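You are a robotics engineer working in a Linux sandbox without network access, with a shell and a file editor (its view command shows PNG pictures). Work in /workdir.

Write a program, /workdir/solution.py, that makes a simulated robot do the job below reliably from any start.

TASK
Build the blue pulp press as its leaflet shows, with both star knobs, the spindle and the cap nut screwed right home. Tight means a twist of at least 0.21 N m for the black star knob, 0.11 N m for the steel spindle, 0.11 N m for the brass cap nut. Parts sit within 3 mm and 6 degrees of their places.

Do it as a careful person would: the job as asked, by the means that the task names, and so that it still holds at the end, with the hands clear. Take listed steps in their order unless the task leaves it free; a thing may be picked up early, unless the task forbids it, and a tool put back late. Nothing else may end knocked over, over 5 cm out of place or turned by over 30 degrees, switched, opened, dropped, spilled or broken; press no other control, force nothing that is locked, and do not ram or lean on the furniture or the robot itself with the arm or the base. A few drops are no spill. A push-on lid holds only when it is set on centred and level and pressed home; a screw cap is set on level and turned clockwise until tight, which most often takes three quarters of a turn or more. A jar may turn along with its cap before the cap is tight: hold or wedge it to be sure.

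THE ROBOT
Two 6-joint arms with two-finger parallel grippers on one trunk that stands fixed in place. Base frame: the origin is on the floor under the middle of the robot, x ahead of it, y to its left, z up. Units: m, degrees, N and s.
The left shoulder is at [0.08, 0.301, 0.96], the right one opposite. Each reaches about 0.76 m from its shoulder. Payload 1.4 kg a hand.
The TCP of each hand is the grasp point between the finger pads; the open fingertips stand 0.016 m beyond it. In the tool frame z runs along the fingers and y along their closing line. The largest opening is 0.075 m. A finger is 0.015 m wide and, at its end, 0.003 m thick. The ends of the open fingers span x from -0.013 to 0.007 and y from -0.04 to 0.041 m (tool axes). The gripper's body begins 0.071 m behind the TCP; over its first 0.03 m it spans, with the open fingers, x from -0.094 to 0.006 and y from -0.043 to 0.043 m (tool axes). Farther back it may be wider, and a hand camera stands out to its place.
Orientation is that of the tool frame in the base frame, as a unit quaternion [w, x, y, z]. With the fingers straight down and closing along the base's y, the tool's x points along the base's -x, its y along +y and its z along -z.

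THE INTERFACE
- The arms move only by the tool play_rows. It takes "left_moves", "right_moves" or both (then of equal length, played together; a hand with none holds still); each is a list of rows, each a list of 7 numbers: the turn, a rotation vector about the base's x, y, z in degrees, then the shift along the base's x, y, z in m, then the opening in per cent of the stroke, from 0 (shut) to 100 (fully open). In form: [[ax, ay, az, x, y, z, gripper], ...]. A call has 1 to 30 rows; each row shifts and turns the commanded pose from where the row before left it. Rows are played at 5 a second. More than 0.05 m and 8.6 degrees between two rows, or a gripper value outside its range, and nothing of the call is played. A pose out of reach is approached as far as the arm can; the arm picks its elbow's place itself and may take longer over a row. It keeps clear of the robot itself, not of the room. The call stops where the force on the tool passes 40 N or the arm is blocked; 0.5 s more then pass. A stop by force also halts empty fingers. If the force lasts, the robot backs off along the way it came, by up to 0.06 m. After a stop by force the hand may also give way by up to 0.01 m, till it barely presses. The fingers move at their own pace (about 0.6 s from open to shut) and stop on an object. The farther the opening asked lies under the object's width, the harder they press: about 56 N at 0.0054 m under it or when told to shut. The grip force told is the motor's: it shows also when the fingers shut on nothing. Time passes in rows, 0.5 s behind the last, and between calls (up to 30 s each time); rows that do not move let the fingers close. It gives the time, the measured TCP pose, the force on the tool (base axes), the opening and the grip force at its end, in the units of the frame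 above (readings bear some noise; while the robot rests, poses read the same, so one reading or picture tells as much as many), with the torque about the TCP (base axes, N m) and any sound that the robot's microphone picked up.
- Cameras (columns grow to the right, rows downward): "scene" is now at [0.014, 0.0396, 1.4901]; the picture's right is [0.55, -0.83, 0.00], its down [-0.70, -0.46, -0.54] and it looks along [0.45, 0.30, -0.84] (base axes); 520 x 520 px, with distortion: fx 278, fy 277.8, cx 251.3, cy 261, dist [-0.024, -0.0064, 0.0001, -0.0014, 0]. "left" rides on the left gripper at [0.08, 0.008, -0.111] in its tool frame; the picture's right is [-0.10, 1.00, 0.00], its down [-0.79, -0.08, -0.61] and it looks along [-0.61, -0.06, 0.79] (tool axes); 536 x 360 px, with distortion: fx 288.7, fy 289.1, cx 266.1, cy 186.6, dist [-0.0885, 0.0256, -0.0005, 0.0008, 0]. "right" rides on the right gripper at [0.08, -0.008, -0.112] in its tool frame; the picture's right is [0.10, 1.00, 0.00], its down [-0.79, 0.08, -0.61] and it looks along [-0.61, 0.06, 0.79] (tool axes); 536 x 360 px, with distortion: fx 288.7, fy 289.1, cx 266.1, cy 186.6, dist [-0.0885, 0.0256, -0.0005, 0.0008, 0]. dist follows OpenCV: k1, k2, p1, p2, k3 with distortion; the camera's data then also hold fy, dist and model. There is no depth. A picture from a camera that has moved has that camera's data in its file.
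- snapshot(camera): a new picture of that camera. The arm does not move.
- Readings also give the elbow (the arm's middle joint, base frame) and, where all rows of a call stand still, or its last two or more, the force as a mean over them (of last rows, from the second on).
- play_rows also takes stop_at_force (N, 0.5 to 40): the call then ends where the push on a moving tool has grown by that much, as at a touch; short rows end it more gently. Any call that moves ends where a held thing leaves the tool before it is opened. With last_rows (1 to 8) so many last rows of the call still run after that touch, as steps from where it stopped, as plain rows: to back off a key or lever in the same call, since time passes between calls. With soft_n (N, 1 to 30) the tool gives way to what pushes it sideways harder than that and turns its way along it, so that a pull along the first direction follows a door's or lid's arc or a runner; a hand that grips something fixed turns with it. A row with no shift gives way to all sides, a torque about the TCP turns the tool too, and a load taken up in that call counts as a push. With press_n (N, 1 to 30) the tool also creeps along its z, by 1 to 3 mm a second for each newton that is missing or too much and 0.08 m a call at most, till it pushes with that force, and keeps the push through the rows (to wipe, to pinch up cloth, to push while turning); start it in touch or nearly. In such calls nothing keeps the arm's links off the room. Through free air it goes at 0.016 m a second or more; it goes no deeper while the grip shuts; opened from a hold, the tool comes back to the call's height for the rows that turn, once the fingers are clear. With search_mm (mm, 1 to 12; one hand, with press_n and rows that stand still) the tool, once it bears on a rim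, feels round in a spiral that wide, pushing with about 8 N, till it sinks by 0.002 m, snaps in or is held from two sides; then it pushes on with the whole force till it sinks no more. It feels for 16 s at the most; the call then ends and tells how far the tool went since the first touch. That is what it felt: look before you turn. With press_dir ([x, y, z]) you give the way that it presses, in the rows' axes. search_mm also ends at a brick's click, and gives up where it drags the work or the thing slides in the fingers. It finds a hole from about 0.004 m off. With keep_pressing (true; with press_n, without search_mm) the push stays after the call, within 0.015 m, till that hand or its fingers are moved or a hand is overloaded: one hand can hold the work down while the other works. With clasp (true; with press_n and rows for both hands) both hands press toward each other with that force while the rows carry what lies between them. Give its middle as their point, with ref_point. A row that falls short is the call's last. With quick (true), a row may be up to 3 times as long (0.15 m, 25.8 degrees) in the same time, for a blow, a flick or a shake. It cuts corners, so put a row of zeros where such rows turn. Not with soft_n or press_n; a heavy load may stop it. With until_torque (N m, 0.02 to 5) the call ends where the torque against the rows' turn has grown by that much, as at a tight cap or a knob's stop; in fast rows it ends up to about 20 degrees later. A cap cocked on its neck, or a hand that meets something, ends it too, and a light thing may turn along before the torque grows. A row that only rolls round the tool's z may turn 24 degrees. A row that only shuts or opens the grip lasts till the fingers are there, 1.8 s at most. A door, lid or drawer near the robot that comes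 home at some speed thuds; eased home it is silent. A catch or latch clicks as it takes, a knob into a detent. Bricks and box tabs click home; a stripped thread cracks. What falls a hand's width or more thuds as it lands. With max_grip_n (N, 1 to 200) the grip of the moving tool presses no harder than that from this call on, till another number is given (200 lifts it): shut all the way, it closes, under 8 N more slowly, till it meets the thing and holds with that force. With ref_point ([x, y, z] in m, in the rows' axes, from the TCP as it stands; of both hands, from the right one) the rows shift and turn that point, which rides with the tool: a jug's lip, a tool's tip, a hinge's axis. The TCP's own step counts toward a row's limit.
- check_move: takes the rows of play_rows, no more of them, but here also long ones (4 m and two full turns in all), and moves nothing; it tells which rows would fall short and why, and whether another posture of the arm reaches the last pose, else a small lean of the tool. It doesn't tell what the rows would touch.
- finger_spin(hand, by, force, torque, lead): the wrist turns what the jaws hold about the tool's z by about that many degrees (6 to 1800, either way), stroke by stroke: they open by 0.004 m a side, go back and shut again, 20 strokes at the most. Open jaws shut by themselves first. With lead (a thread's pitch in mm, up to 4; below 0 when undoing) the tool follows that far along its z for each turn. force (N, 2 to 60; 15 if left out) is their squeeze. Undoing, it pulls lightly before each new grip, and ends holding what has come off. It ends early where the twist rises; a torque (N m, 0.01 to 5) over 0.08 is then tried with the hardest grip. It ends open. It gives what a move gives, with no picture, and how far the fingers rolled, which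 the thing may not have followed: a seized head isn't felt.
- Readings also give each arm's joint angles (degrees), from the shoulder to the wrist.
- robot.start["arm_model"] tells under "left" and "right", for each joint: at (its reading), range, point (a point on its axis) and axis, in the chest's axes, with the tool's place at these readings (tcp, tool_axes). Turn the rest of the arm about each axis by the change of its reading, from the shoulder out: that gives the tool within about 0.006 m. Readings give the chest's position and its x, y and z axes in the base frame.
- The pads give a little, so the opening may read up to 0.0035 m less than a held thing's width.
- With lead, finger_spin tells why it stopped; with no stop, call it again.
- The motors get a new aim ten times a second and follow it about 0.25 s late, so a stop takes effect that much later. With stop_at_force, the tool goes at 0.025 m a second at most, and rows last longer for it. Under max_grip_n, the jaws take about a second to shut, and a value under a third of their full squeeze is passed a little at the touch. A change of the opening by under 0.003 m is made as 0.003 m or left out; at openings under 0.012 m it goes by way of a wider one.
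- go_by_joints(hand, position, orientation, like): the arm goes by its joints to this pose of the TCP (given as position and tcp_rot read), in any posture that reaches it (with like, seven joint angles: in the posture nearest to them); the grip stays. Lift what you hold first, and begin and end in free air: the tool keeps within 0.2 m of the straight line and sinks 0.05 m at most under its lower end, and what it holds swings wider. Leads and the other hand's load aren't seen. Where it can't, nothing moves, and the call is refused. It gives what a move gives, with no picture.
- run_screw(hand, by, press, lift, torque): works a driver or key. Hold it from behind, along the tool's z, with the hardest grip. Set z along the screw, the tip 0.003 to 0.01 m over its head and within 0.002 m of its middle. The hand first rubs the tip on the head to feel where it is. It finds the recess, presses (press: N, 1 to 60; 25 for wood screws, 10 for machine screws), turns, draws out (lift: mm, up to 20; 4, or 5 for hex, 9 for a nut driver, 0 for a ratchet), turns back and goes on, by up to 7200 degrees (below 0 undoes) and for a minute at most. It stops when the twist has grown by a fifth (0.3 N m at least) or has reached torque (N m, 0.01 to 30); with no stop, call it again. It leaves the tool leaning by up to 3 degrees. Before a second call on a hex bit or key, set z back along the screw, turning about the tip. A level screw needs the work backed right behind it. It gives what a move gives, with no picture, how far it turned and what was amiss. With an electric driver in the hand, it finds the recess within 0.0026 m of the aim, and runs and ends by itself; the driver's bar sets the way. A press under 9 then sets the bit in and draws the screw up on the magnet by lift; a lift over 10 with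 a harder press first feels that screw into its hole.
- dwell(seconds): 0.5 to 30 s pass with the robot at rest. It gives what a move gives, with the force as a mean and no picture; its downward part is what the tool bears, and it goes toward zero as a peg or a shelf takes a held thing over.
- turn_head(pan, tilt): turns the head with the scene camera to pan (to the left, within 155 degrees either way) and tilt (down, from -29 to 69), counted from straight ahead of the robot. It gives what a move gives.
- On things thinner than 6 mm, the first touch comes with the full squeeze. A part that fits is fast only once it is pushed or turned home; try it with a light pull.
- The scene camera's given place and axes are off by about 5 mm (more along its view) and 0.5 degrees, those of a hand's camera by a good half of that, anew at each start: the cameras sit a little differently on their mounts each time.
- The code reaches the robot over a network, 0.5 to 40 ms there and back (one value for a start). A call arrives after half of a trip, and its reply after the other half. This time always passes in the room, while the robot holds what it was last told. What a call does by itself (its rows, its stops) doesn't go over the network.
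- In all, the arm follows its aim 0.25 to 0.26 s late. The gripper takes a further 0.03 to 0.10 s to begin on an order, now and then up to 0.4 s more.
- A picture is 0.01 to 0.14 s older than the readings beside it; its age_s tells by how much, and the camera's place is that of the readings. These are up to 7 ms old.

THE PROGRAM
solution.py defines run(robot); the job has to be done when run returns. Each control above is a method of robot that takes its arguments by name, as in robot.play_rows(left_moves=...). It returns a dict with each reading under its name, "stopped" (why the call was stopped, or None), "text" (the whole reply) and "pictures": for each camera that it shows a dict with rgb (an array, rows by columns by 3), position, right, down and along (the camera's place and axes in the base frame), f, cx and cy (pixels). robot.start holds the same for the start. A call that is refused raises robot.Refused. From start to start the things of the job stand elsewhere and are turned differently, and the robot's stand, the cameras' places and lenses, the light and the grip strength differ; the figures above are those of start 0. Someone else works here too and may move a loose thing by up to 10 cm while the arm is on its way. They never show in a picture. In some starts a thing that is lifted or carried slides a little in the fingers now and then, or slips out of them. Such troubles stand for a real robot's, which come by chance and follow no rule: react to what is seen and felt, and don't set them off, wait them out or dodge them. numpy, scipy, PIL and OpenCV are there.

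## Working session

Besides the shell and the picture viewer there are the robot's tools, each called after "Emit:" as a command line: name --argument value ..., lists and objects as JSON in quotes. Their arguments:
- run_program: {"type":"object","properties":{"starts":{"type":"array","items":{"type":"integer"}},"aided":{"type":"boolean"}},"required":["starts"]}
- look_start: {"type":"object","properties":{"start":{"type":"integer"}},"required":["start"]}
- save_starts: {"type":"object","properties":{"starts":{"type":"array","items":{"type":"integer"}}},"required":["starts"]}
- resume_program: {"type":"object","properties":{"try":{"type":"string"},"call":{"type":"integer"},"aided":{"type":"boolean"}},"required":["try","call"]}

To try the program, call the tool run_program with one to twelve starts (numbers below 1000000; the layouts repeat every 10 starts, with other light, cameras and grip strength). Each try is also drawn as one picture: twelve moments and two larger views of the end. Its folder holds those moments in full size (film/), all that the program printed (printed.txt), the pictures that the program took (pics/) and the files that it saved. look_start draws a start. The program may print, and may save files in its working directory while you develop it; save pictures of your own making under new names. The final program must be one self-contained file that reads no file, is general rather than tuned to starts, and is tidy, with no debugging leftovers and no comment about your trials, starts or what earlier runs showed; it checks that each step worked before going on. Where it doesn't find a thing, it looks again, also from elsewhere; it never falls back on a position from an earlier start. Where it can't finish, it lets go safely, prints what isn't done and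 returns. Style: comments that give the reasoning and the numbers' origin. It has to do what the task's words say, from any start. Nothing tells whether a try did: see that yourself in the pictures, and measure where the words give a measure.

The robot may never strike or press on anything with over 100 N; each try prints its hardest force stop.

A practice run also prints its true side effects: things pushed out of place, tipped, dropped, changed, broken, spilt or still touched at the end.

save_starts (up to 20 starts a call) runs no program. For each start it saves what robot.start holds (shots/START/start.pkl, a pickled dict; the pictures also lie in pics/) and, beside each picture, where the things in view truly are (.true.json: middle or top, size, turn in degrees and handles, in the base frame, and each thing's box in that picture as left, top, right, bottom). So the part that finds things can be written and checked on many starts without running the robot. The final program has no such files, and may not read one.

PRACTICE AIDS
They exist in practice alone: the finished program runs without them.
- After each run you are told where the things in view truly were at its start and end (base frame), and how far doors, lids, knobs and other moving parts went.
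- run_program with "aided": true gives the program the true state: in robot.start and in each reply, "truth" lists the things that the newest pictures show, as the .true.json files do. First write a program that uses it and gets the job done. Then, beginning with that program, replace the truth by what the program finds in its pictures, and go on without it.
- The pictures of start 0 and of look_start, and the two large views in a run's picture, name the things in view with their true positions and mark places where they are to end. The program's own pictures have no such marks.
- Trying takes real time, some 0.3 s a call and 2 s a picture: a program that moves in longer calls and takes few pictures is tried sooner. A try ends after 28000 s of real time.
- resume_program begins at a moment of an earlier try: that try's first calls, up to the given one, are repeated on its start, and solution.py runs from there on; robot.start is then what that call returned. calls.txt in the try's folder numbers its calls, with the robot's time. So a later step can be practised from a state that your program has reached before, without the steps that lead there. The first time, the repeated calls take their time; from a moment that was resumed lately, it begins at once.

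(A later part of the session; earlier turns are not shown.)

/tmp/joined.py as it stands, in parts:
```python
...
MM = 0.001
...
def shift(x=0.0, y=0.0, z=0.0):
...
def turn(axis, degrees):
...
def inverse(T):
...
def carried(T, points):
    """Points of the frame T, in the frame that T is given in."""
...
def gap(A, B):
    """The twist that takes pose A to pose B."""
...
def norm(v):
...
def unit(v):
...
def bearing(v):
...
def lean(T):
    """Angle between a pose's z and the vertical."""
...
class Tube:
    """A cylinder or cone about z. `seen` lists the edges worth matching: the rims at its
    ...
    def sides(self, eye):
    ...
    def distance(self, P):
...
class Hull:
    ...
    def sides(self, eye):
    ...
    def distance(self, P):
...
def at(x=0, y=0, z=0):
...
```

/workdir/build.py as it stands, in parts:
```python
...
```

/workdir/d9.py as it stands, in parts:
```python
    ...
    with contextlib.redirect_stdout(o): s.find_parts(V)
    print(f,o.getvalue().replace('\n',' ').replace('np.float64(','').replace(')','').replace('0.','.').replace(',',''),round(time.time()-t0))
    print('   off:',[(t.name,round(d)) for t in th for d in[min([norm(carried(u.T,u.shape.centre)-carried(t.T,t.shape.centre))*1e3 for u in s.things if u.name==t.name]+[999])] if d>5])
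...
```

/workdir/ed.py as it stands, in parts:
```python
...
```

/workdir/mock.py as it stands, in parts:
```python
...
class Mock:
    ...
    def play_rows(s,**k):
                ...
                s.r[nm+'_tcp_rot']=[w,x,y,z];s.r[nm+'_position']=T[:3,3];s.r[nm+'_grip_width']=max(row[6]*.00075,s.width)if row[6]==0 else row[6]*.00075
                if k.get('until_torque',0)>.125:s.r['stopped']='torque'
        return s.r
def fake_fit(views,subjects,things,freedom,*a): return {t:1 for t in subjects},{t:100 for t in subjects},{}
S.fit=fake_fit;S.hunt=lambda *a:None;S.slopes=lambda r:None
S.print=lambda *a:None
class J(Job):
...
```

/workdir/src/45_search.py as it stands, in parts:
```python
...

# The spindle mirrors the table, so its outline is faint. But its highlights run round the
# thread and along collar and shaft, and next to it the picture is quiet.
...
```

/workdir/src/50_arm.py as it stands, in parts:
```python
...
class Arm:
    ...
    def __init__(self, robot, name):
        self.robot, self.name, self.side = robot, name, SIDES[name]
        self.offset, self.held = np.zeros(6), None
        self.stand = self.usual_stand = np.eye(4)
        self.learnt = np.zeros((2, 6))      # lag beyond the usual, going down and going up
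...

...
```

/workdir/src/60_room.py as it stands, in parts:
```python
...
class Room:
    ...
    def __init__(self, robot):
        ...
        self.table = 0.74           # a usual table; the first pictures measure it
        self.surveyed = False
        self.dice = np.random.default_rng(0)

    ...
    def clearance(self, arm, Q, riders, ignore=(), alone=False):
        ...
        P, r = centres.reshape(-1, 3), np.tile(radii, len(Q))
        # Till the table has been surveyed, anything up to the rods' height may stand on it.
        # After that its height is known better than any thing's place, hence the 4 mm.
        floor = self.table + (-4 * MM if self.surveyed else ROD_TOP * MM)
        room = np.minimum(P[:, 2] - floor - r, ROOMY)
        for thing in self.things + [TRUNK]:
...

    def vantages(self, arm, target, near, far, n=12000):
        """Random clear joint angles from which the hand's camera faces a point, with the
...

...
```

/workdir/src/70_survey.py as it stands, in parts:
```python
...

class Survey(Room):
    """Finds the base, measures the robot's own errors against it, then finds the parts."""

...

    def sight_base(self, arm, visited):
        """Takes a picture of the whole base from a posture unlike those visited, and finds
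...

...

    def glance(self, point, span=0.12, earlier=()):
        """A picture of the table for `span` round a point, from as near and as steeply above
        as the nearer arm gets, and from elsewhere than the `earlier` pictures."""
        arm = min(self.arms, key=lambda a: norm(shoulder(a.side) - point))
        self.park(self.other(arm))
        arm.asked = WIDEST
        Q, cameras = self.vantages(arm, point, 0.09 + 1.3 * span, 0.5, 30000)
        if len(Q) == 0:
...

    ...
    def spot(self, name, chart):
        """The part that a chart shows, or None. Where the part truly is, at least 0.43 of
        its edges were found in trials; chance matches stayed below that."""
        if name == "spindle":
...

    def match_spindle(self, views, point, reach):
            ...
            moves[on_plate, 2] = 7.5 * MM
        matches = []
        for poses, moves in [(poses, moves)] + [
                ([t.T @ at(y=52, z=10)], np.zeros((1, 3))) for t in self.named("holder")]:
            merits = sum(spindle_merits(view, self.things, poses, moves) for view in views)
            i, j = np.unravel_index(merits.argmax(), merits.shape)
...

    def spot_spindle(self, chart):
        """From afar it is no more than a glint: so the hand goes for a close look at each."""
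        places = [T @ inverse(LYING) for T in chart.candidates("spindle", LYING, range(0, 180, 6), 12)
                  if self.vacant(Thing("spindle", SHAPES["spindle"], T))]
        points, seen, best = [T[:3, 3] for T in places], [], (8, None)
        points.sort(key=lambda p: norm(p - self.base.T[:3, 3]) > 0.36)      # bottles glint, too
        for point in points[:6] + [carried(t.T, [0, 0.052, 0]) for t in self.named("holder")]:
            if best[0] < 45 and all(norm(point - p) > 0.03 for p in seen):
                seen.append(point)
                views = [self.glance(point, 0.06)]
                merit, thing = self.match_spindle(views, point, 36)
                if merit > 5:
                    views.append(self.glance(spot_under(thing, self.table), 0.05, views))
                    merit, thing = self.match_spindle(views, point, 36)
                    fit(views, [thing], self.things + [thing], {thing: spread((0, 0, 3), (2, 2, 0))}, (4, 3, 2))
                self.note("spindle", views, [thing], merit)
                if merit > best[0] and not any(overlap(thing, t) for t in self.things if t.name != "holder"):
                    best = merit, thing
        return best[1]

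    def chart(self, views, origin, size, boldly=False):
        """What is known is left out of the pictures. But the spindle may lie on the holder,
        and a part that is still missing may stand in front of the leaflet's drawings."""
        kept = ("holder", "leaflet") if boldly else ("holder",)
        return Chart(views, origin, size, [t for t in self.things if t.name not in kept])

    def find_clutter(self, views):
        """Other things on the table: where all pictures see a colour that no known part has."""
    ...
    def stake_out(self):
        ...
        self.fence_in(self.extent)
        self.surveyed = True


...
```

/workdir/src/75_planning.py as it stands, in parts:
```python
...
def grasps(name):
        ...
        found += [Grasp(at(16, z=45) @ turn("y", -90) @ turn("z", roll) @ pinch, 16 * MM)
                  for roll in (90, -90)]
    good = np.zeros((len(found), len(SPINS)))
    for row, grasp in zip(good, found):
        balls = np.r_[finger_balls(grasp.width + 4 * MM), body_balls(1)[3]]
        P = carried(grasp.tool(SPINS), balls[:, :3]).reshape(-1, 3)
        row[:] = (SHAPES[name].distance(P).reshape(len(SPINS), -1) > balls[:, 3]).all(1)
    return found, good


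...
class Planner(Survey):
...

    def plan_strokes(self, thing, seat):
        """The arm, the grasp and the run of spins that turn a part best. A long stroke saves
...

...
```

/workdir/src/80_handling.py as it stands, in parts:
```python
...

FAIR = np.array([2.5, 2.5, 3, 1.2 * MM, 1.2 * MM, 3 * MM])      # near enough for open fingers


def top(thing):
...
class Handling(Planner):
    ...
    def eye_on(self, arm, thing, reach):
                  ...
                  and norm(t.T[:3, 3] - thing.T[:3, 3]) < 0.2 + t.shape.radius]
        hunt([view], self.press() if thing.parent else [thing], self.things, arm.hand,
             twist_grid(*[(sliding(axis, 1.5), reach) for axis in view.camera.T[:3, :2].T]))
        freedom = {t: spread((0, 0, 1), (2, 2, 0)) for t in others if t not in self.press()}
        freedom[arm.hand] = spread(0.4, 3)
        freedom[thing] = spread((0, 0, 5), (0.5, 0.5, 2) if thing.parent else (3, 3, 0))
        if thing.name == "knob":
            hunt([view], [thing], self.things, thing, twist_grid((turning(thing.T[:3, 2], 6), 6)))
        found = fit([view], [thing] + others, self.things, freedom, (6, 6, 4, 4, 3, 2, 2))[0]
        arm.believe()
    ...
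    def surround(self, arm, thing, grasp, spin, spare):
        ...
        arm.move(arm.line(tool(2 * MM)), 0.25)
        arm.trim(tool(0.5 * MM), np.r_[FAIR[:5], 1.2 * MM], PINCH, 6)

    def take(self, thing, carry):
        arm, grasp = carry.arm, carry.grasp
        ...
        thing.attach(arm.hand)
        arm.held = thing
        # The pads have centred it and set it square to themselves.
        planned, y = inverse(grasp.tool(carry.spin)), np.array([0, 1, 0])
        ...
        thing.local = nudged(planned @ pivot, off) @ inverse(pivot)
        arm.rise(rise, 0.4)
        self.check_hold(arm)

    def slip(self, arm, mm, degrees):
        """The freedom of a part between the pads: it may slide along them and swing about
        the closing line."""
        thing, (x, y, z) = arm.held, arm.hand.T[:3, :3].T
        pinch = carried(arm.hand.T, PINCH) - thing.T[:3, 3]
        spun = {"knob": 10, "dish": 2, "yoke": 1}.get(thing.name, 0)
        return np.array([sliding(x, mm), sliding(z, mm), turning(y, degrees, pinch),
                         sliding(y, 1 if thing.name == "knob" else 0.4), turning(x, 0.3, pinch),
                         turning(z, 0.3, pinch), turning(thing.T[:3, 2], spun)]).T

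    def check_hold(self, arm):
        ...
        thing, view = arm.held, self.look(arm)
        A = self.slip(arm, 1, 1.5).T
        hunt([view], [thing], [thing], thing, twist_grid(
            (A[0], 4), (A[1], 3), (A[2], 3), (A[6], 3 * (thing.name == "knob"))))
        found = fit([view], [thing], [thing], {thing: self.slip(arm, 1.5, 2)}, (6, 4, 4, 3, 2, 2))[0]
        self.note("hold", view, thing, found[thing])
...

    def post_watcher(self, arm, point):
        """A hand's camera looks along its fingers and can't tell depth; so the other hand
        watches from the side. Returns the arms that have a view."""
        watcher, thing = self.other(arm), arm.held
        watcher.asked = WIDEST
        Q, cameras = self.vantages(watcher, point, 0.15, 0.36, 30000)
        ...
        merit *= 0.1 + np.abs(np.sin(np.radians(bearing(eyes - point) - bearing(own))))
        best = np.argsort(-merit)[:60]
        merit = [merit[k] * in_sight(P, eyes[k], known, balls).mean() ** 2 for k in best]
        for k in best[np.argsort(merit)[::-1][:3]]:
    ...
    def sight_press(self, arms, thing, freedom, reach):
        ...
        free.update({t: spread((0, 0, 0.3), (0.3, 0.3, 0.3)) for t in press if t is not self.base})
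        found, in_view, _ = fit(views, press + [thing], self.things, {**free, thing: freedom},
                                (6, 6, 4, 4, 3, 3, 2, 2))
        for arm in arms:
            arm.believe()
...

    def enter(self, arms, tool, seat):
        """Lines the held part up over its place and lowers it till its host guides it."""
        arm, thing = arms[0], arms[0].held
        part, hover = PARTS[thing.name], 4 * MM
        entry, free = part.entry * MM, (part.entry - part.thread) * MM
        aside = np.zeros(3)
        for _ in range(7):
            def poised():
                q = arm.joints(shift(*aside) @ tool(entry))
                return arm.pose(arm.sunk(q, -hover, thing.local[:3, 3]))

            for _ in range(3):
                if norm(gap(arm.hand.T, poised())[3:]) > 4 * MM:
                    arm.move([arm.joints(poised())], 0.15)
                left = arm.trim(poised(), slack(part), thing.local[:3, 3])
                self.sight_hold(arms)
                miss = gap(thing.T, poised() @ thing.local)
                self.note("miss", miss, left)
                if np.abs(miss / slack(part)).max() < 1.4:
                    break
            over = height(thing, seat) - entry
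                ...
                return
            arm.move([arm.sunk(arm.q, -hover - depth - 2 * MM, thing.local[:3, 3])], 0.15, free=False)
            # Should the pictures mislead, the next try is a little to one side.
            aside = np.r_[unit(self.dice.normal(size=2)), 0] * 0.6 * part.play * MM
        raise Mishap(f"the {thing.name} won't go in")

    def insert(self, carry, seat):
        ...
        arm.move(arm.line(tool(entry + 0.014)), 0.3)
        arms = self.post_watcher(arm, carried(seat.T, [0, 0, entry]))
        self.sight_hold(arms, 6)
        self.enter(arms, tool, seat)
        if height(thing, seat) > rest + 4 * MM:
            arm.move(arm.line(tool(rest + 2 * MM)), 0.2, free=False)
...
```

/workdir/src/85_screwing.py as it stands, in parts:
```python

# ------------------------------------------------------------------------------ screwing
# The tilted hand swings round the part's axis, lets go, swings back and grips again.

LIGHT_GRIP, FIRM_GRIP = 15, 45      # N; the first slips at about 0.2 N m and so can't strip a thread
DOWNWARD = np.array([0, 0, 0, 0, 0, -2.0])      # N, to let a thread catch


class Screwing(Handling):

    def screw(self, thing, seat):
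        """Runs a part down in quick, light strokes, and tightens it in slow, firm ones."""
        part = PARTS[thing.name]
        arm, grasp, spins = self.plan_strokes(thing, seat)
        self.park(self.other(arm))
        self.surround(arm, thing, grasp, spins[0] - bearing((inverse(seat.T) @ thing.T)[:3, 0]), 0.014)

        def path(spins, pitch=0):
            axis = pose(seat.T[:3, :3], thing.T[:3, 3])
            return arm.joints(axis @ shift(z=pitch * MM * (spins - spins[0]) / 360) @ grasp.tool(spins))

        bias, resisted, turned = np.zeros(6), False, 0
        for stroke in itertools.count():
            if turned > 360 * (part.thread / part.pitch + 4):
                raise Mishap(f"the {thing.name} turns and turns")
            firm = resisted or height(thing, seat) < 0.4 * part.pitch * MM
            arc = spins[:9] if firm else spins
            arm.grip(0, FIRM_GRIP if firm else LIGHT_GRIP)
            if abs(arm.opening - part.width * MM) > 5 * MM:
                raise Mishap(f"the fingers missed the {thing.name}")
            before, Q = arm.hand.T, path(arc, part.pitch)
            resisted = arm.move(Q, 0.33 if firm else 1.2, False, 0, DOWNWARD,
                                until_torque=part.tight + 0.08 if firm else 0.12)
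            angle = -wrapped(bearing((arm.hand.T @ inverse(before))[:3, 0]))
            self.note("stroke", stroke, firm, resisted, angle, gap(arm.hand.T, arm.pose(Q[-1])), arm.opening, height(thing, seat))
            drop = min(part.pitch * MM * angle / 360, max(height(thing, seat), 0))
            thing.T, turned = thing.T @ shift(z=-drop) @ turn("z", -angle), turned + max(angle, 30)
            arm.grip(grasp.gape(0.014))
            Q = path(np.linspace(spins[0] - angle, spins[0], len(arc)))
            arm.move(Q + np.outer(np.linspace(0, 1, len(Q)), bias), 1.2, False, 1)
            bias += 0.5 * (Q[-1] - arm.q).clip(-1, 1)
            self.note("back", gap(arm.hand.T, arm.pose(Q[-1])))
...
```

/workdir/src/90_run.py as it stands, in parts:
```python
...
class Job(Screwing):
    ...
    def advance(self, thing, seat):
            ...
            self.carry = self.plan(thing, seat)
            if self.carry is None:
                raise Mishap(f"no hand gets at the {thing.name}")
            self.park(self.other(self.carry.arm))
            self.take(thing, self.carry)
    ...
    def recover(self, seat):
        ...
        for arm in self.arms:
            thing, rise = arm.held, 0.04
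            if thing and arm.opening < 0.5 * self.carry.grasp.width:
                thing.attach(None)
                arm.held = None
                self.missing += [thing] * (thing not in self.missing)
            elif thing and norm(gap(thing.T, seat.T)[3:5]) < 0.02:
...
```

```bash
cd /workdir && cat > e.py <<'EOF'
from ed import sub
import re
# ---- spindle evidence
f='/workdir/src/45_search.py';s=open(f).read();i=s.index('# The spindle mirrors the table, so its outline is faint.')
s=s[:i]+'''# The spindle mirrors the table, so its outline is faint, and it is told by its regions. Each
# is a grid of mm along the axis and aside from it. The weights are for fine detail, contrast
# with the surroundings, lines across the axis, and being in sight at all; they were fitted to
# pictures of the spindle and of its look-alikes. The quiet round its tip tells its ends apart.
SPINDLE_REGIONS = [
    (range(2, 36, 3), (-3.5, 0, 3.5), (3.0, 1.4, 0, -1.4)),         # thread
    (range(3, 34, 4), (-6.5, 6.5), (3.0, 1.4, -1.4, -1.4)),
    ((40, 45, 50), range(-12, 13, 4), (2.1, 0.4, 0, -1.4)),         # collar
    (range(56, 76, 3), (-4, 0, 4), (1.9, 0.3, -1.4, -1.4)),         # shaft
    ((78, 81, 84), (-2, 2), (1.7, 5.9, -1.4, -1.4)),                # tip
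    ((82, 87), (-7, 7), (-4.9, -1.5, 0, 0)),                        # next to them
    ((91,), (0,), (-1.2, -0.4, 0, 0)),
    (range(0, 34, 5), (-11, 11), (0, -0.5, 0, 0)),
    ((37, 45, 53), (-19, 19), (0, -0.5, 0, 0)),
    (range(58, 78, 4), (-9, 9), (0, -0.5, 0, 0)),
    ((-7,), (-4, 0, 4), (0, -0.5, 0, 0))]
COLLAR = Shape(Tube(36, 54, 15.5))


def steel_cues(view, centre):
    """Fine detail, contrast and the two components of lines, where a picture is colourless."""
    gx, gy = view.slope
    xx, yy, xy = (cv2.GaussianBlur((a * b).sum(2), (0, 0), 1)
                  for a, b in ((gx, gx), (gy, gy), (gx, gy)))
    energy, tint = (xx + yy) / 2, tints(view, centre)
    grey = np.float32(likeness(tint, "steel"))
    bare = cv2.erode(grey, np.ones((3, 3)))
    around = cv2.medianBlur(np.uint8(np.clip(128 * tint[..., 0], 0, 255)), 41) / 128 + 0.02
    lines = bare / (energy + (1.5 * FAINT_EDGE) ** 2)
    return np.float32(np.dstack([bare * energy / (energy + (2 * FAINT_EDGE) ** 2),
                                 grey * np.minimum(np.abs(1 - tint[..., 0] / around) / 0.3, 1),
                                 lines * (xx - yy) / 2, lines * xy]))


def spindle_merits(view, things, poses, moves):
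    """A table of the evidence for the spindle at each pose, shifted by each of the moves.
    One picture gives 5 to 12 where it is, and up to 5 by chance."""
    table = np.array([(z * MM, y * MM, *np.divide(weights, len(along) * len(aside)))
                      for along, aside, weights in SPINDLE_REGIONS for z in along for y in aside])
    on_collar = np.abs(table[:, :2] - [45 * MM, 0]) < [6 * MM, 13 * MM]
    cues, merits = steel_cues(view, poses[0, :3, 3]), np.zeros((len(poses), len(moves)))
    for merit, T in zip(merits, poses):
        axis, middle = T[:3, 2], carried(T, [0, 0, 45 * MM])
        P = T[:3, 3] + table[:, :2] @ [axis, unit(np.cross(axis, middle - view.eye))]
        covered = Thing("collar", COLLAR, T).hides(P + 0.3 * (P - view.eye), view.eye)
        shown = view.shows(P, things) & (on_collar.all(1) | ~covered)
        if shown.any():
            twice = np.radians(2 * bearing(view.project(middle + MM * axis) - view.project(middle)))
            detail, contrast, lines, toll = table[shown, 2:].T
            weights = np.c_[detail, contrast, lines * np.cos(twice), lines * np.sin(twice)]
            seen = sampled(cues, view.project(P[shown] + moves[:, None]))
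            merit += seen.reshape(len(moves), -1) @ weights.ravel() + toll.sum()
    return merits
'''
open(f,'w').write(s)

f='/workdir/src/70_survey.py';s=open(f).read();i=s.index('    def spot_spindle(self, chart):');j=s.index('    def chart(self, views')
s=s[:i]+'''    def spot_spindle(self, chart):
        """From afar it is no more than a glint. So the glints are ranked by the pictures at
        hand, and then looked at closely from two sides."""
        points = [(T @ inverse(LYING))[:3, 3]
                  for T in chart.candidates("spindle", LYING, range(0, 180, 6), 10)
                  if self.vacant(Thing("spindle", SHAPES["spindle"], T))]
        guesses, seen, best = [], [], (8, None)
        for point in points + [carried(t.T, [0, 0.052, 0]) for t in self.named("holder")]:
            ring = point + Tube.ring(0.04, 0.015)[0][::10]
            views = sorted(chart.views, key=lambda v: v.shows(ring, self.things).mean() ** 2
                           * (point - v.eye)[2] / norm(v.eye - point) ** 3)
            guesses.append(self.match_spindle(views[:2], point, 24))
        self.note("glints", [round(m, 1) for m, _ in guesses])
        for _, guess in sorted(guesses, key=lambda guess: -guess[0])[:4]:
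            point = spot_under(guess, self.table)
            if best[0] < 14 and all(norm(point - p) > 0.02 for p in seen):
                seen.append(point)
                views = [self.glance(point, 0.05, floor=0.075)]
                if self.match_spindle(views, point, 16)[0] > 2.5:
                    views.append(self.glance(point, 0.05, views, floor=0.075))
                merit, thing = self.match_spindle(views, point, 16)
                self.note("spindle", views, [thing], merit)
                if merit > best[0] and not any(overlap(thing, t) for t in self.things if t.name != "holder"):
                    best = merit, thing
        return best[1]

'''+s[j:]
open(f,'w').write(s)
sub('70','''        matches = []
        for poses, moves in [(poses, moves)] + [
                ([t.T @ at(y=52, z=10)], np.zeros((1, 3))) for t in self.named("holder")]:
            merits = sum(spindle_merits(view, self.things, poses, moves) for view in views)''','''        sockets = [t.T @ at(y=52, z=10) for t in self.named("holder")]
        others, matches = [t for t in self.things if t.name != "spindle"], []
        for poses, moves in [(poses, moves)] + [(T[None], np.zeros((1, 3))) for T in sockets
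                                                if norm(T[:3, 3] - point) < 0.04]:
            merits = sum(spindle_merits(view, others, poses, moves) for view in views)''')
sub('70','''    def glance(self, point, span=0.12, earlier=()):
        """A picture of the table for `span` round a point, from as near and as steeply above
        as the nearer arm gets, and from elsewhere than the `earlier` pictures."""''','''    @persistent
    def glance(self, point, span=0.12, earlier=(), floor=ROD_TOP * MM):
        """A picture of the table for `span` round a point, from as near and as steeply above
        as the nearer arm gets, and from elsewhere than the `earlier` pictures. While parts
        are still unaccounted for, the arm stays `floor` over the table."""''')
sub('70','''        arm.asked = WIDEST
        Q, cameras = self.vantages(arm, point, 0.09''','''        arm.asked, self.floor = WIDEST, min(self.floor, floor)
        Q, cameras = self.vantages(arm, point, 0.09''')
sub('70','''    def sight_base(self, arm, visited):''','''    @persistent
    def sight_base(self, arm, visited):''')
sub('70','''class Survey(Room):''','''def persistent(look):
    """A look that is cut short is tried twice more; its vantage is drawn anew each time."""
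    @functools.wraps(look)
    def again(self, *args, **options):
        for _ in range(2):
            try:
                return look(self, *args, **options)
            except Halted as mishap:
                print(f"{mishap}; looking from elsewhere".capitalize())
                self.draw_back()
        return look(self, *args, **options)
    return again


class Survey(Room):''')
sub('70','''        self.surveyed = True
''','''        # The table's height is known better than any thing's place, hence the 4 mm.
        self.floor = -4 * MM
''')
sub('70',''' Where the part truly is, at least 0.43 of
        its edges were found in trials; chance matches stayed below that."""''',''' Even a faint part shows over 0.43 of its
        edges, and chance matches stay below that."""''')
sub('60','''        self.surveyed = False
''','''        self.floor = ROD_TOP * MM   # till it is surveyed, things this high may stand anywhere
''')
sub('60','''        # Till the table has been surveyed, anything up to the rods' height may stand on it.
        # After that its height is known better than any thing's place, hence the 4 mm.
        floor = self.table + (-4 * MM if self.surveyed else ROD_TOP * MM)
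        room = np.minimum(P[:, 2] - floor - r, ROOMY)''','''        room = np.minimum(P[:, 2] - self.table - self.floor - r, ROOMY)''')
sub('60','''    def vantages(self''','''    def draw_back(self, rise=0.04):
        """Lifts any hand that is close to something."""
        for arm in self.arms:
            if self.clearance(arm, arm.q[None], arm.riders())[0] < ROOMY - MM:
                arm.rise(rise)

    def vantages(self''')
EOF
python3 e.py && cat > c6.py <<'EOF'
from spd import *
for d in DIRS[int(sys.argv[1])::2]:
    s,V,close,T,t=get(d);s.things=[x for x in s.things if x.name!='spindle'];c=carried(T,[0,0,.045]);t0=time.time()
    ch=s.chart(V,s.base.T,TABLE);G=[]
    def gl(p,*a,**k): G.append(p);raise StopIteration
    s.glance=gl;M=[];s.note=lambda k,m:M.extend(m)
    try:s.spot_spindle(ch)
    except StopIteration:pass
    # eye notes with the spindle lying
    print(d[-2:],sorted(M)[::-1][:4],'miss',round(norm((G[0]-c)[:2])*1e3),'tilt',t['tilt'],'cpu',round(time.time()-t0),flush=True)
EOF
(python3 c6.py 0 > /tmp/o0 & python3 c6.py 1 > /tmp/o1; wait); cat /tmp/o0 /tmp/o1 | sed 's/np.float64//g'
```

```text
20 [(14.1), (12.9), (11.3), (5.4)] miss 11 tilt 90 cpu 9
22 [(14.3), (14.1), (13.8), (10.3)] miss 1 tilt 90 cpu 12
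24 [(21.2), (20.9), (20.5), (11.5)] miss 3 tilt 90 cpu 12
26 [(20.4), (19.8), (13.6), (7.6)] miss 4 tilt 90 cpu 11
28 [(17.0), (16.9), (14.4), (9.8)] miss 5 tilt 90 cpu 12
30 [(18.1), (14.0), (11.3), (6.0)] miss 1 tilt 90 cpu 13
32 [(15.4), (15.4), (15.1), (15.0)] miss 1 tilt 90 cpu 12
34 [(18.7), (18.0), (13.5), (11.2)] miss 9 tilt 90 cpu 13
36 [(21.2), (20.7), (14.8), (8.9)] miss 2 tilt 90 cpu 12
38 [(14.6), (12.6), (9.8), (8.4)] miss 7 tilt 90 cpu 11
21 [(22.4), (18.5), (16.8), (12.7)] miss 4 tilt 90 cpu 14
23 [(12.3), (6.8), (6.2), (6.1)] miss 2 tilt 90 cpu 10
25 [(18.5), (18.2), (16.6), (7.3)] miss 3 tilt 90 cpu 13
27 [(16.4), (14.5), (11.2), (9.4)] miss 1 tilt 90 cpu 11
29 [(9.4), (9.1), (8.5), (8.0)] miss 643 tilt 90 cpu 10
31 [(14.9), (12.3), (9.0), (7.0)] miss 2 tilt 90 cpu 10
33 [(10.7), (9.3), (8.6), (6.5)] miss 24 tilt 90 cpu 11
35 [(15.4), (15.3), (14.9), (7.0)] miss 7 tilt 90 cpu 11
37 [(18.0), (14.2), (11.2), (8.5)] miss 2 tilt 90 cpu 11
39 [(12.1), (12.1), (9.5), (8.3)] miss 3 tilt 90 cpu 12
```

```bash
cd /workdir && cat > e.py <<'EOF'
from ed import sub
sub('70','''        for _, guess in sorted(guesses, key=lambda guess: -guess[0])[:4]:
            point = spot_under(guess, self.table)
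            if best[0] < 14 and all(''','''        for _, guess in sorted(guesses, key=lambda guess: -guess[0]):
            point = spot_under(guess, self.table)
            if best[0] < 14 and len(seen) < 5 and all(''')
# ---- planning
sub('75','''                  for roll in (90, -90)]
''','''                  for roll in (90, -90)]
        # Its shaft may be within reach where the collar is not.
        found += [Grasp(at(z=67) @ turn("y", -tilt) @ DOWN @ pinch, 9.8 * MM)
                  for tilt in range(-70, -15, 5)]
''')
sub('75','''        row[:] = (SHAPES[name].distance(P).reshape(len(SPINS), -1) > balls[:, 3]).all(1)
''','''        row[:] = (SHAPES[name].distance(P).reshape(len(SPINS), -1) > balls[:, 3]).all(1)
        row *= 1 if grasp.width == part.width * MM else 0.7
''')
sub('75','''    def plan_strokes(self''','''    def plan_rake(self, thing):
        """For a part that lies too far off to be pinched: the arm, the pose (from the part's
        origin) in which its shut fingertips hook the part, and the shift that brings it near.
        With the hand rolled on its side, the camera doesn't touch the table first."""
        centre, n = carried(thing.T, thing.shape.centre), 200000
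        arm = min(self.arms, key=lambda a: norm(shoulder(a.side) - centre))
        heading = bearing(centre - shoulder(arm.side))
        pulls = turn("z", heading + np.arange(-50, 51, 10.0))[:, :3, 0] * -0.06
        skin = carried(thing.T, thing.shape.skin)
        free = np.array([min(t.shape.distance(carried(inverse(t.T), np.r_[skin + p / 2, skin + p])).min()
                             for t in self.things if t is not thing) for p in pulls])
        pull = pulls[np.argmax(np.minimum(free, 0.01) - 0.1 * norm(pulls - pulls[5]))]

        draw = lambda low, high: self.dice.uniform(low, high, n)
        T = (turn("z", heading + draw(-50, 50)) @ turn("y", -draw(30, 85)) @ DOWN
             @ turn("z", draw(-115, 115)))
        tips = centre + thing.shape.radius * np.c_[draw(-1, 1), draw(-1, 1), np.zeros(n)]
        tips[:, 2] = self.table + draw(3, 20) * MM      # low, so that nothing topples
        T[:, :3, 3] = tips - 0.016 * T[:, :3, 2]
        T = T[arm.leeway(arm.joints(T)) > 1][:8000]
        balls = finger_balls(0)[:30]

        def apart(T):
            P = carried(inverse(thing.T) @ T, balls[:, :3]).reshape(-1, 3)
            return (thing.shape.distance(P).reshape(len(T), len(balls)) - balls[:, 3]).min(1)

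        T = T[(np.minimum(apart(T), apart(shift(z=0.008) @ T)) > 1.5 * MM)]
        bite = -apart(shift(*0.15 * pull) @ T)
        # It runs straightest when the fingers are in line with its middle.
        merit = bite - 0.15 * np.abs(np.cross(carried(T, 2 * PINCH) - centre, unit(pull))[:, 2])
        for k in np.argsort(-merit)[:200]:
            Q = arm.joints(np.array([shift(*p) @ T[k] for p in (0 * pull, pull, 0.03 * UP)]))
            if bite[k] > MM and self.clearance(arm, Q, finger_balls(0), [thing], True).min() > 3 * MM:
                return arm, shift(*-thing.T[:3, 3]) @ T[k], pull
        return None

    def plan_strokes(self''')
# ---- handling
sub('80','''        hunt([view], self.press() if thing.parent else [thing], self.things, arm.hand,
             twist_grid(*[(sliding(axis, 1.5), reach) for axis in view.camera.T[:3, :2].T]))
        freedom = {t: spread((0, 0, 1), (2, 2, 0)) for t in others if t not in self.press()}
        freedom[arm.hand] = spread(0.4, 3)
        freedom[thing] = spread((0, 0, 5), (0.5, 0.5, 2) if thing.parent else (3, 3, 0))
        if thing.name == "knob":
            hunt([view], [thing], self.things, thing, twist_grid((turning(thing.T[:3, 2], 6), 6)))
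''','''        if thing.name == "spindle" and not thing.parent:
            self.place_view(view)
            merit, seen = self.match_spindle([view], spot_under(thing, self.table), 4 + 2 * reach)
            self.note("lying", view, [seen], merit, gap(thing.T, seen.T))
            if merit < 4:
                return 0
            turned, thing.T = seen.T[:3, 2] @ thing.T[:3, 2] < 0.9, seen.T
            if turned:
                raise Mishap("the spindle lies the other way")
        else:
            hunt([view], self.press() if thing.parent else [thing], self.things, arm.hand,
                 twist_grid(*[(sliding(axis, 1.5), reach) for axis in view.camera.T[:3, :2].T]))
        freedom = {t: spread((0, 0, 1), (2, 2, 0)) for t in others if t not in self.press()}
        freedom[arm.hand] = spread(0.4, 3)
        freedom[thing] = spread((0, 0, 5), (0.15, 0.15, 2) if thing.parent else (3, 3, 0))
        if thing.name in SPUN:
            hunt([view], [thing], self.things, thing,
                 twist_grid((turning(thing.T[:3, 2], SPUN[thing.name] / 2), 7)))
''')
sub('80','''FAIR = np.array([2.5, 2.5, 3, 1.2 * MM, 1.2 * MM, 3 * MM])      # near enough for open fingers
''','''FAIR = np.array([2.5, 2.5, 3, 1.2 * MM, 1.2 * MM, 3 * MM])      # near enough for open fingers
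SPUN = dict(knob=10, dish=3, yoke=1)    # degrees by which a part's turn may be misjudged
''')
sub('80','''        spun = {"knob": 10, "dish": 2, "yoke": 1}.get(thing.name, 0)
''','')
sub('80','''turning(thing.T[:3, 2], spun)]).T''','''
                         turning(thing.T[:3, 2], SPUN.get(thing.name, 0))]).T''')
sub('80','''turning(z, 0.3, pinch), 
''','''turning(z, 0.3, pinch),
''')
sub('80','''        arm.trim(tool(0.5 * MM), np.r_[FAIR[:5], 1.2 * MM], PINCH, 6)

''','''        if arm.trim(tool(0.5 * MM), np.r_[FAIR[:5], 1.2 * MM], PINCH, 6) > 4:
            raise Lost(thing, f"the fingers don't get round the {thing.name}")

    def rake(self, thing):
        """Draws a part nearer with the shut fingertips; tells whether there was a way to."""
        plan = self.plan_rake(thing)
        if plan:
            arm, hook, pull = plan
            tool = lambda rise: shift(*thing.T[:3, 3] + rise * UP) @ hook
            clear = top(thing) - self.table + 0.015
            self.park(self.other(arm))
            arm.grip(0, 10)
            self.travel(arm, arm.joints(shift(*pull / 3) @ tool(clear + 0.02)))
            for reach in (6, 2):
                if self.eye_on(arm, thing, reach) < 0.3:
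                    raise Lost(thing, f"the {thing.name} is not where it was")
                arm.move(arm.line(tool(clear)), 0.3)
            arm.trim(tool(clear), FAIR * [2, 2, 2, 1, 1, 1], 2 * PINCH, 5)
            arm.move(arm.line(tool(0)), 0.2, free=False)
            arm.trim(tool(-MM), FAIR * [2, 2, 2, 1.5, 1.5, 0.4], 2 * PINCH, 4)
            arm.move(arm.line(shift(*pull) @ tool(-MM)), 0.2, free=False)
            arm.move(arm.line(shift(*-pull / 20) @ arm.hand.T), 0.2, free=False, rest=0)
            thing.T = shift(*pull) @ thing.T
            arm.rise(clear + 0.02)
            self.find_again(thing)
        return bool(plan)

''')
sub('80','''        arm.held = thing
''','''        arm.held, arm.gripped = thing, arm.opening
''')
sub('50','''        self.offset, self.held = np.zeros(6), None
''','''        self.offset, self.held, self.gripped = np.zeros(6), None, 0
''')
sub('80','''        arm.rise(rise, 0.4)
        self.check_hold(arm)
''','''        arm.rise(rise, 0.4)
        self.check_hold(arm)
''')
sub('80','''        A = self.slip(arm, 1, 1.5).T
        hunt([view], [thing], [thing], thing, twist_grid(
            (A[0], 4), (A[1], 3), (A[2], 3), (A[6], 3 * (thing.name == "knob"))))
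''','''        if arm.opening < arm.gripped / 2:
            raise Mishap(f"the {thing.name} has slipped out")
        A = self.slip(arm, 1, 1.5).T
        hunt([view], [thing], [thing], thing, twist_grid(
            (A[0], 4), (A[1], 3), (A[2], 3), (A[6], 3 * (thing.name in ("knob", "dish")))))
''')
sub('80','''    def post_watcher(self, arm, point):
        """A hand's camera looks along its fingers and can't tell depth; so the other hand
        watches from the side. Returns the arms that have a view."""
        watcher, thing = self.other(arm), arm.held
''','''    def post_watcher(self, arm, point):
        """A hand's camera looks along its fingers and can't tell depth; so the other hand
        watches from the side, and from a new place each time. Returns the arms with a view."""
        watcher, thing = self.other(arm), arm.held
''')
sub('80','''        best = np.argsort(-merit)[:60]
''','''        merit *= np.minimum(norm(eyes - carried(watcher.hand.T, watcher.mount[:3, 3])), 0.12)
        best = np.argsort(-merit)[:60]
''')
sub('80','''        found, in_view, _ = fit(views, press + [thing], self.things, {**free, thing: freedom},
                                (6, 6, 4, 4, 3, 3, 2, 2))
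        for arm in arms:''','''        free[thing] = freedom
        found, in_view, _ = fit(views, press + [thing], self.things, free, (6, 6, 4, 4, 3, 3, 2, 2))
        if thing is arms[0].held and len(arms) > 1:
            # Along the holder's line of sight the fit may have caught on the wrong edges.
            first, hand = {frame: frame.local for frame in free}, arms[0].hand
            depth = unit((thing.T[:3, 3] - views[0].eye) * [1, 1, 0])
            hunt(views[1:], [thing], self.things, hand, twist_grid(
                (sliding(depth, 0.6), 12), (sliding(UP, 0.8), 4), (turning(hand.T[:3, 1], 1), 3)))
            second = fit(views, press + [thing], self.things, free, (4, 4, 3, 3, 2, 2))
            if second[0][thing] > found[thing]:
                found, in_view, _ = second
            else:
                for frame, local in first.items():
                    frame.local = local
        for arm in arms:''')
sub('80','''        """Lines the held part up over its place and lowers it till its host guides it."""
        arm, thing = arms[0], arms[0].held
        part, hover = PARTS[thing.name], 4 * MM
        entry, free = part.entry * MM, (part.entry - part.thread) * MM
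        aside = np.zeros(3)
        for _ in range(7):
            def poised():
                q = arm.joints(shift(*aside) @ tool(entry))
                return arm.pose(arm.sunk(q, -hover, thing.local[:3, 3]))

''','''        """Lines the held part up over its place and lowers it till its host guides it.
        Returns the arms that have a view of it."""
        thing = arm.held
        part, hover = PARTS[thing.name], 4 * MM
        entry, free = part.entry * MM, (part.entry - part.thread) * MM

        def poised():
            q = arm.joints(shift(*aside) @ tool(entry))
            return arm.pose(arm.sunk(q, -hover, thing.local[:3, 3]))

        # Should the pictures mislead, later tries are made farther, nearer and to the sides.
        for tried, (far, left) in enumerate([(0, 0), (0, 0), (1, 0), (0, 0), (-1, 0), (0, 1),
                                             (0, -1), (2, 0), (-2, 0)]):
            if tried in (0, 3):
                arms = self.post_watcher(arm, carried(seat.T, [0, 0, entry]))
                self.sight_hold(arms, 6)
            heading = turn("z", bearing(arm.hand.T[:3, 2]))
            aside = carried(heading, [far, left, 0]) * part.play * MM
''')
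sub('80','''    def enter(self, arms, tool, seat):''','''    def enter(self, arm, tool, seat):''')
sub('80','''                left = arm.trim(poised(), slack(part), thing.local[:3, 3])
                self.sight_hold(arms)
                miss = gap(thing.T, poised() @ thing.local)
                self.note("miss", miss, left)''','''                arm.trim(poised(), slack(part), thing.local[:3, 3])
                self.sight_hold(arms)
                miss = gap(thing.T, poised() @ thing.local)
                self.note("miss", miss)''')
sub('80','''                return
            arm.move([arm.sunk(arm.q, -hover - depth - 2 * MM, thing.local[:3, 3])], 0.15, free=False)
            # Should the pictures mislead, the next try is a little to one side.
            aside = np.r_[unit(self.dice.normal(size=2)), 0] * 0.6 * part.play * MM
''','''                return arms
            arm.move([arm.sunk(arm.q, -hover - depth - 2 * MM, thing.local[:3, 3])], 0.15, free=False)
''')
sub('80','''        arms = self.post_watcher(arm, carried(seat.T, [0, 0, entry]))
        self.sight_hold(arms, 6)
        self.enter(arms, tool, seat)
''','''        arms = self.enter(arm, tool, seat)
''')
open('/workdir/src/85_screwing.py','w').write('''

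# ------------------------------------------------------------------------------ screwing
# The tilted hand swings round the part's axis, lets go, swings back and grips again.

LIGHT_GRIP, FIRM_GRIP = 15, 45      # N; the first slips at about 0.2 N m and so can't strip a thread
DOWNWARD = np.array([0, 0, 0, 0, 0, -2.0])      # N, to let a thread catch
WRIST_FRICTION = 0.28   # N m: the most that the twist reads while a part turns freely
WIND_UP = 0.045         # N m for each degree that the aim runs ahead of a part that is stuck


class Screwing(Handling):

    def screw(self, thing, seat):
        """Runs a part down in quick, light strokes. Within the pictures' error of its seat,
        or where it stops sinking, it is turned step by step with a firm grip till it's tight."""
        part = PARTS[thing.name]
        pitch, limit = part.pitch * MM, WRIST_FRICTION + 1.5 * part.tight
        arm, grasp, spins = self.plan_strokes(thing, seat)
        self.park(self.other(arm))
        self.surround(arm, thing, grasp, spins[0] - bearing((inverse(seat.T) @ thing.T)[:3, 0]), 0.014)

        def path(spins, pitch=0):
            axis = pose(seat.T[:3, :3], thing.T[:3, 3])
            return arm.joints(axis @ shift(z=pitch * (spins - spins[0]) / 360) @ grasp.tool(spins))

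        def spin():
            middle = spins.mean()
            return middle + bearing((inverse(seat.T) @ arm.hand.T @ inverse(grasp.tool(middle)))[:3, 0])

        bias, stalled, turned, unseen, seen = np.zeros(6), False, 0, 0, height(thing, seat)
        while True:
            if turned > 360 * (part.thread / part.pitch + 4):
                raise Mishap(f"the {thing.name} turns and turns")
            to_go = 360 * (height(thing, seat) - 0.4 * MM) / pitch
            firm = stalled or to_go < 30
            arm.grip(0, FIRM_GRIP if firm else LIGHT_GRIP)
            if abs(arm.opening - part.width * MM) > 5 * MM:
                raise Mishap(f"the fingers missed the {thing.name}")
            start = aim = spin()
            try:
                if not firm:
                    end = max(spins[-1], start - to_go)
                    arm.move(path(np.linspace(start, end, len(spins)), pitch), 1.2, False, 2, DOWNWARD)
                while firm and aim > spins[-1] and (arm.twist < limit or aim == start):
                    aim -= np.clip((limit + 0.05 - max(arm.twist, 0)) / WIND_UP, 2, 8)
                    arm.play(arm.aims_along(path(np.array([start, aim]), pitch)[1:], DOWNWARD), 2)
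                    self.note("step", start - aim, start - spin(), arm.twist)
                resisted = arm.twist > (limit if firm else WRIST_FRICTION + 0.1)
                tight = firm and resisted
            except Halted:
                resisted, tight = True, False       # the part has forced the fingers off it
            angle = start - spin()
            self.note("stroke", firm, resisted, angle, arm.twist, arm.opening, height(thing, seat))
            drop = min(pitch * angle / 360, max(height(thing, seat), 0))
            thing.T = thing.T @ shift(z=-drop) @ turn("z", -angle)
            turned, unseen = turned + max(angle, 30), unseen + max(angle, 30)
            if resisted:
                arm.relax()
            arm.grip(grasp.gape(0.014))
            if not tight:
                Q = path(np.linspace(spin(), spins[0], len(spins)))
                arm.move(Q + np.outer(np.linspace(0, 1, len(Q)), bias), 1.2, False, 1)
                bias += 0.5 * (Q[-1] - arm.q).clip(-1, 1)
            stalled = firm or resisted
            if resisted or unseen > 300:
                arm.play([], 2)
                thing.T = seat.T @ shift(z=height(thing, seat)) @ turn("z", bearing((inverse(seat.T) @ thing.T)[:3, 0]))
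                if self.eye_on(arm, thing, 1) < 0.25:
                    raise Lost(thing, f"the {thing.name} is no longer on its thread")
                self.note("high", gap(seat.T, thing.T))
                sunk, seen = seen - height(thing, seat), height(thing, seat)
                stalled = resisted or (seen < 2 * MM and sunk < 0.4 * pitch * unseen / 360)
                unseen = 0
            if tight:
                break
            ready = arm.pose(path(spins[:1])[0])
            if np.abs(gap(arm.hand.T, ready) / FAIR).max() > 2.2:
                arm.trim(ready, FAIR * [1, 1, 2, 1.6, 1.6, 0.6], PINCH, 4)
        arm.rise(0.045)
        self.check_seat([arm], thing, seat, 0)
''')
sub('90','''            if self.carry is None:
                raise Mishap(f"no hand gets at the {thing.name}")
''','''            if self.carry is None and not thing.parent and self.rake(thing):
                return False
            if self.carry is None:
                raise Lost(thing, f"no hand gets at the {thing.name}")
''')
sub('90','''            thing, rise = arm.held, 0.04
            if thing and arm.opening < 0.5 * self.carry.grasp.width:
''','''            thing, rise = arm.held, 0.04
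            if thing:
                arm.play([], 4)     # fingers that have lost their part take a moment to shut
            if thing and arm.opening < arm.gripped / 2:
''')
sub('90','''                self.check_hold(arm)
                aside = self.plan(arm.held, seat, self.carry)
''','''                try:
                    self.check_hold(arm)
                except Mishap:
                    self.missing += [arm.held] * (arm.held not in self.missing)
                aside = self.plan(arm.held, seat, self.carry)
''')
sub('mock.py','''                if k.get('until_torque',0)>.125:s.r['stopped']='torque'
''','''                s.r[nm+'_moment']=[0,0,.7 if len(rows)==3 and row[6]==0 else 0]
''')
sub('mock.py',"S.print=","S.Survey.match_spindle=lambda s,*a:(9,s.named('spindle')[0]);S.Survey.find_again=lambda s,t:print('AGAIN',t.name,end=' | ')\nS.print=")
EOF
python3 e.py && python3 build.py && (N=spindle,wheel,nut python3 mock.py 2 3 8 > /tmp/o0 & N=spindle,wheel,nut python3 mock.py 9 0 1 > /tmp/o1; wait); cat /tmp/o0 /tmp/o1
```

```text
2399 lines
layout 2
mis no hand gets at the spindle | AGAIN spindle | mis no hand gets at the spindle | FAIL spindle
pla wheel 0.97 1 40 22.5 112.5 True | pla nut 0.86 1 40 60.0 120.0 True | str nut 0.48 1 65 172.5 120.0 |   t 338 calls 139 pics 27 cpu 5
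layout 3
sta 0.0 0.28 0.6 | pla spindle 0.37 1 180 180.0 202.5 False | pla spindle 0.59 1 65 337.5 157.5 True | str spindle 0.39 1 30 172.5 112.5 | pla wheel 0.97 1 40 75.0 7.5 True | pla nut 0.89 1 30 7.5 22.5 True | str nut 0.49 1 55 90.0 127.5 |   t 680 calls 281 pics 48 cpu 11
layout 8
sta 0.0 0.23 0.57 | pla spindle 0.27 1 -60 187.5 180.0 False | pla spindle 0.57 1 70 7.5 82.5 True | str spindle 0.38 1 60 172.5 127.5 | pla wheel 0.98 1 35 7.5 120.0 True | pla nut 0.87 1 35 60.0 120.0 True | str nut 0.49 1 60 187.5 127.5 |   t 652 calls 260 pics 48 cpu 10
layout 9
sta 0.0 0.36 0.6 | pla spindle 0.62 0 185 172.5 157.5 False | pla spindle 0.6 0 65 15.0 7.5 True | str spindle 0.48 0 15 112.5 135.0 | mis no hand gets at the wheel | AGAIN wheel | mis no hand gets at the wheel | FAIL wheel
pla nut 0.88 0 30 30.0 135.0 True | str nut 0.5 0 40 210.0 135.0 |   t 598 calls 240 pics 38 cpu 12
layout 0
sta 0.42 0.39 0.6 | pla spindle 0.42 0 -45 180.0 292.5 True | str spindle 0.48 0 5 82.5 135.0 | pla wheel 1.0 0 25 0.0 7.5 True | pla nut 0.89 0 30 45.0 60.0 True | str nut 0.5 0 35 105.0 135.0 |   t 618 calls 239 pics 44 cpu 13
layout 1
sta 0.25 0.28 0.6 | pla spindle 0.36 1 -85 195.0 180.0 False | pla spindle 0.6 0 65 15.0 22.5 True | str spindle 0.42 1 20 157.5 97.5 | pla wheel 1.0 1 25 0.0 172.5 True | pla nut 0.9 1 25 52.5 165.0 True | str nut 0.49 1 55 240.0 135.0 |   t 678 calls 277 pics 47 cpu 9
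```

```bash
cd /workdir && cat > rk2.py <<'EOF'
from rk import *
for n,name in((2,'spindle'),(9,'wheel')):
  for after in (0,1):
    s,thing=prep(n,name) if after else (lambda s:(s,s.named(name)[0]))(job(n))
    H=s.holds(thing,thing.T);t0=time.time();p=s.plan_rake(thing)
    print(n,after,'hold',H.max(),np.unravel_index(H.argmax(),H.shape),'rake',p and (p[0].name,p[2],p[0].joints(shift(*thing.T[:3,3])@p[1])),round(time.time()-t0,1))
    if not after: print([(t.name,carried(t.T,t.shape.centre)[:2].round(3).tolist()) for t in s.things],bearing(s.base.T[:3,0]),bearing(thing.T[:3,2]))
    if name=='spindle' and not after:
        F,good=grasps(name);arm=s.arms[1]
        for i in range(74,len(F)):
            T=thing.T@F[i].tool(SPINS);ok=(good[i]>0)&(lean(T)>105)&(abs(T[:,2,1])<.5);Q=arm.joints(T[ok]);L=arm.leeway(Q);c=s.clearance(arm,Q,finger_balls(.028),[thing],True) if ok.any() else 0
            print(i,SPINS[ok],L.round(),np.round(c*1e3))
EOF
python3 rk2.py
```

```text
2 0 hold 0.0 (np.int64(0), np.int64(0), np.int64(0)) rake None 0.5
[('base', [0.532, -0.068]), ('leaflet', [0.85, 0.026]), ('yoke', [0.397, -0.187]), ('holder', [0.558, -0.228]), ('ram', [0.628, 0.135]), ('wheel', [0.427, -0.383]), ('knob', [0.539, -0.293]), ('knob', [0.478, -0.292]), ('nut', [0.615, -0.362]), ('dish', [0.408, 0.153]), ('basket', [0.512, 0.139]), ('disc', [0.368, -0.002]), ('cup', [0.53, 0.234]), ('pillar', [0.619, -0.316]), ('pillar', [0.538, -0.422]), ('spindle', [0.742, -0.082])] -89.49251743928554 -129.95141812393803
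74 [150.  157.5 165.  172.5 180.  187.5 195.  202.5] [-10. -10. -10. -10. -10. -10. -10. -10.] [-15.  -8. -11. -14.  -8.  -8.  -2.  -1.]
75 [150.  157.5 165.  172.5 180.  187.5 195.  202.5] [-10. -10. -10. -10. -10. -10. -10. -10.] [-16. -13. -14. -13.  -7.   2.   2.   2.]
76 [150.  157.5 165.  172.5 180.  187.5 195.  202.5] [-10. -10. -10. -10. -10. -10. -10. -10.] [-13. -15.  -9.  -6.   4.   4.   3.   3.]
77 [150.  157.5 165.  172.5 180.  187.5 195.  202.5] [-10. -10. -10. -10. -10. -10. -10. -10.] [-14.  -5.  -6.   3.   6.   5.   4.   3.]
78 [150.  157.5 165.  172.5 180.  187.5 195.  202.5] [-10. -10. -10. -10. -10. -10. -10. -10.] [-6. -2.  3.  5. -4. -9. -9. -9.]
79 [150.  157.5 165.  172.5 180.  187.5 195.  202.5] [-10. -10. -10. -10. -10. -10. -10.   7.] [ -1.  -6.  -0.  -6. -20. -13. -20. -13.]
80 [150.  157.5 165.  172.5 180.  187.5 195.  202.5] [-10. -10. -10. -10. -10. -10.   5.  20.] [-13.  -6.  -5. -19. -12. -20. -12. -19.]
81 [150.  157.5 165.  172.5 180.  187.5 195.  202.5] [-10. -10. -10. -10. -10.   2.  18.  27.] [-10. -10. -18. -12. -20. -10. -10. -14.]
82 [150.  157.5 165.  172.5 180.  187.5 195.  202.5] [-10. -10. -10. -10.  -0.  16.  26.  33.] [-22. -23. -22. -22. -19. -18. -17. -16.]
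83 [150.  157.5 165.  172.5 180.  187.5 195.  202.5] [-10. -10. -10.  -2.  15.  24.  31.  36.] [-22. -24. -25. -26. -25. -24. -22. -20.]
84 [150.  157.5 165.  172.5 180.  187.5 195.  202.5] [-10. -10.  -2.  13.  22.  29.  34.  38.] [-34. -37. -39. -39. -38. -37. -35. -32.]
2 1 hold 0.0 (np.int64(0), np.int64(0), np.int64(0)) rake None 0.4
9 0 hold 0.0 (np.int64(0), np.int64(0), np.int64(0)) rake None 0.3
[('base', [0.466, 0.295]), ('leaflet', [0.619, 0.559]), ('yoke', [0.451, 0.134]), ('holder', [0.585, 0.165]), ('ram', [0.342, 0.571]), ('wheel', [0.789, 0.235]), ('knob', [0.662, 0.302]), ('knob', [0.695, 0.071]), ('nut', [0.625, 0.115]), ('dish', [0.27, 0.361]), ('basket', [0.381, 0.439]), ('disc', [0.312, 0.246]), ('cup', [0.51, 0.443]), ('pillar', [0.334, 0.176]), ('pillar', [0.455, 0.052]), ('spindle', [0.555, 0.199])] -44.54789390909441 0.0
9 1 hold 0.0 (np.int64(0), np.int64(0), np.int64(0)) rake None 0.4
```

```bash
cd /workdir && cat > rk2.py <<'EOF'
from rk import *
for n,name in((2,'spindle'),(9,'wheel')):
  for after in (0,1):
    s,thing=prep(n,name) if after else (lambda s:(s,s.named(name)[0]))(job(n));self=s
    centre, N = carried(thing.T, thing.shape.centre), 400000
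    arm = min(self.arms, key=lambda a: norm(shoulder(a.side) - centre));heading = bearing(centre - shoulder(arm.side));pull=turn('z',heading)[:3,0]*-.06
    draw = lambda low, high: self.dice.uniform(low, high, N);A=np.c_[draw(-50,50),draw(30,85),draw(-115,115)]
    T = (turn("z", heading + A[:,0]) @ turn("y", -A[:,1]) @ DOWN @ turn("z", A[:,2]))
    tips = centre + thing.shape.radius * np.c_[draw(-1, 1), draw(-1, 1), np.zeros(N)]
    tips[:, 2] = self.table + draw(3, 20) * MM
    T[:, :3, 3] = tips - 0.016 * T[:, :3, 2];k=arm.leeway(arm.joints(T))>1;T,A,tips=T[k],A[k],tips[k];print(n,after,len(T))
    balls = finger_balls(0)[:30]
    def apart(T):
        P = carried(inverse(thing.T) @ T, balls[:, :3]).reshape(-1, 3)
        return (thing.shape.distance(P).reshape(len(T), len(balls)) - balls[:, 3]).min(1)
    c=s.clearance(arm,arm.joints(T),finger_balls(0.),[thing],True);k=c>.003;T,A,tips,c=T[k],A[k],tips[k],c[k];print('clear',len(T))
    k=apart(T)>.0015;T,A,tips,c=T[k],A[k],tips[k],c[k];bite=-apart(shift(*.2*pull)@T);print('apart',len(T),'bite',(bite>.001).sum())
    for i in np.argsort(-bite)[:10]:print(A[i].round(),((tips[i]-centre)@np.array([-unit(pull),np.cross(UP,-unit(pull)),UP]).T*1e3).round(),round(bite[i]*1e3,1),round(c[i]*1e3),arm.joints(T[i]).round(),(apart(shift(z=.008)@T[i:i+1])*1e3).round(),s.clearance(arm,arm.joints(shift(*pull)@T[i:i+1]),finger_balls(0.),[thing],True)*1e3)
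EOF
python3 rk2.py
```

```text
bash:  7421 Killed                     python3 rk2.py
```

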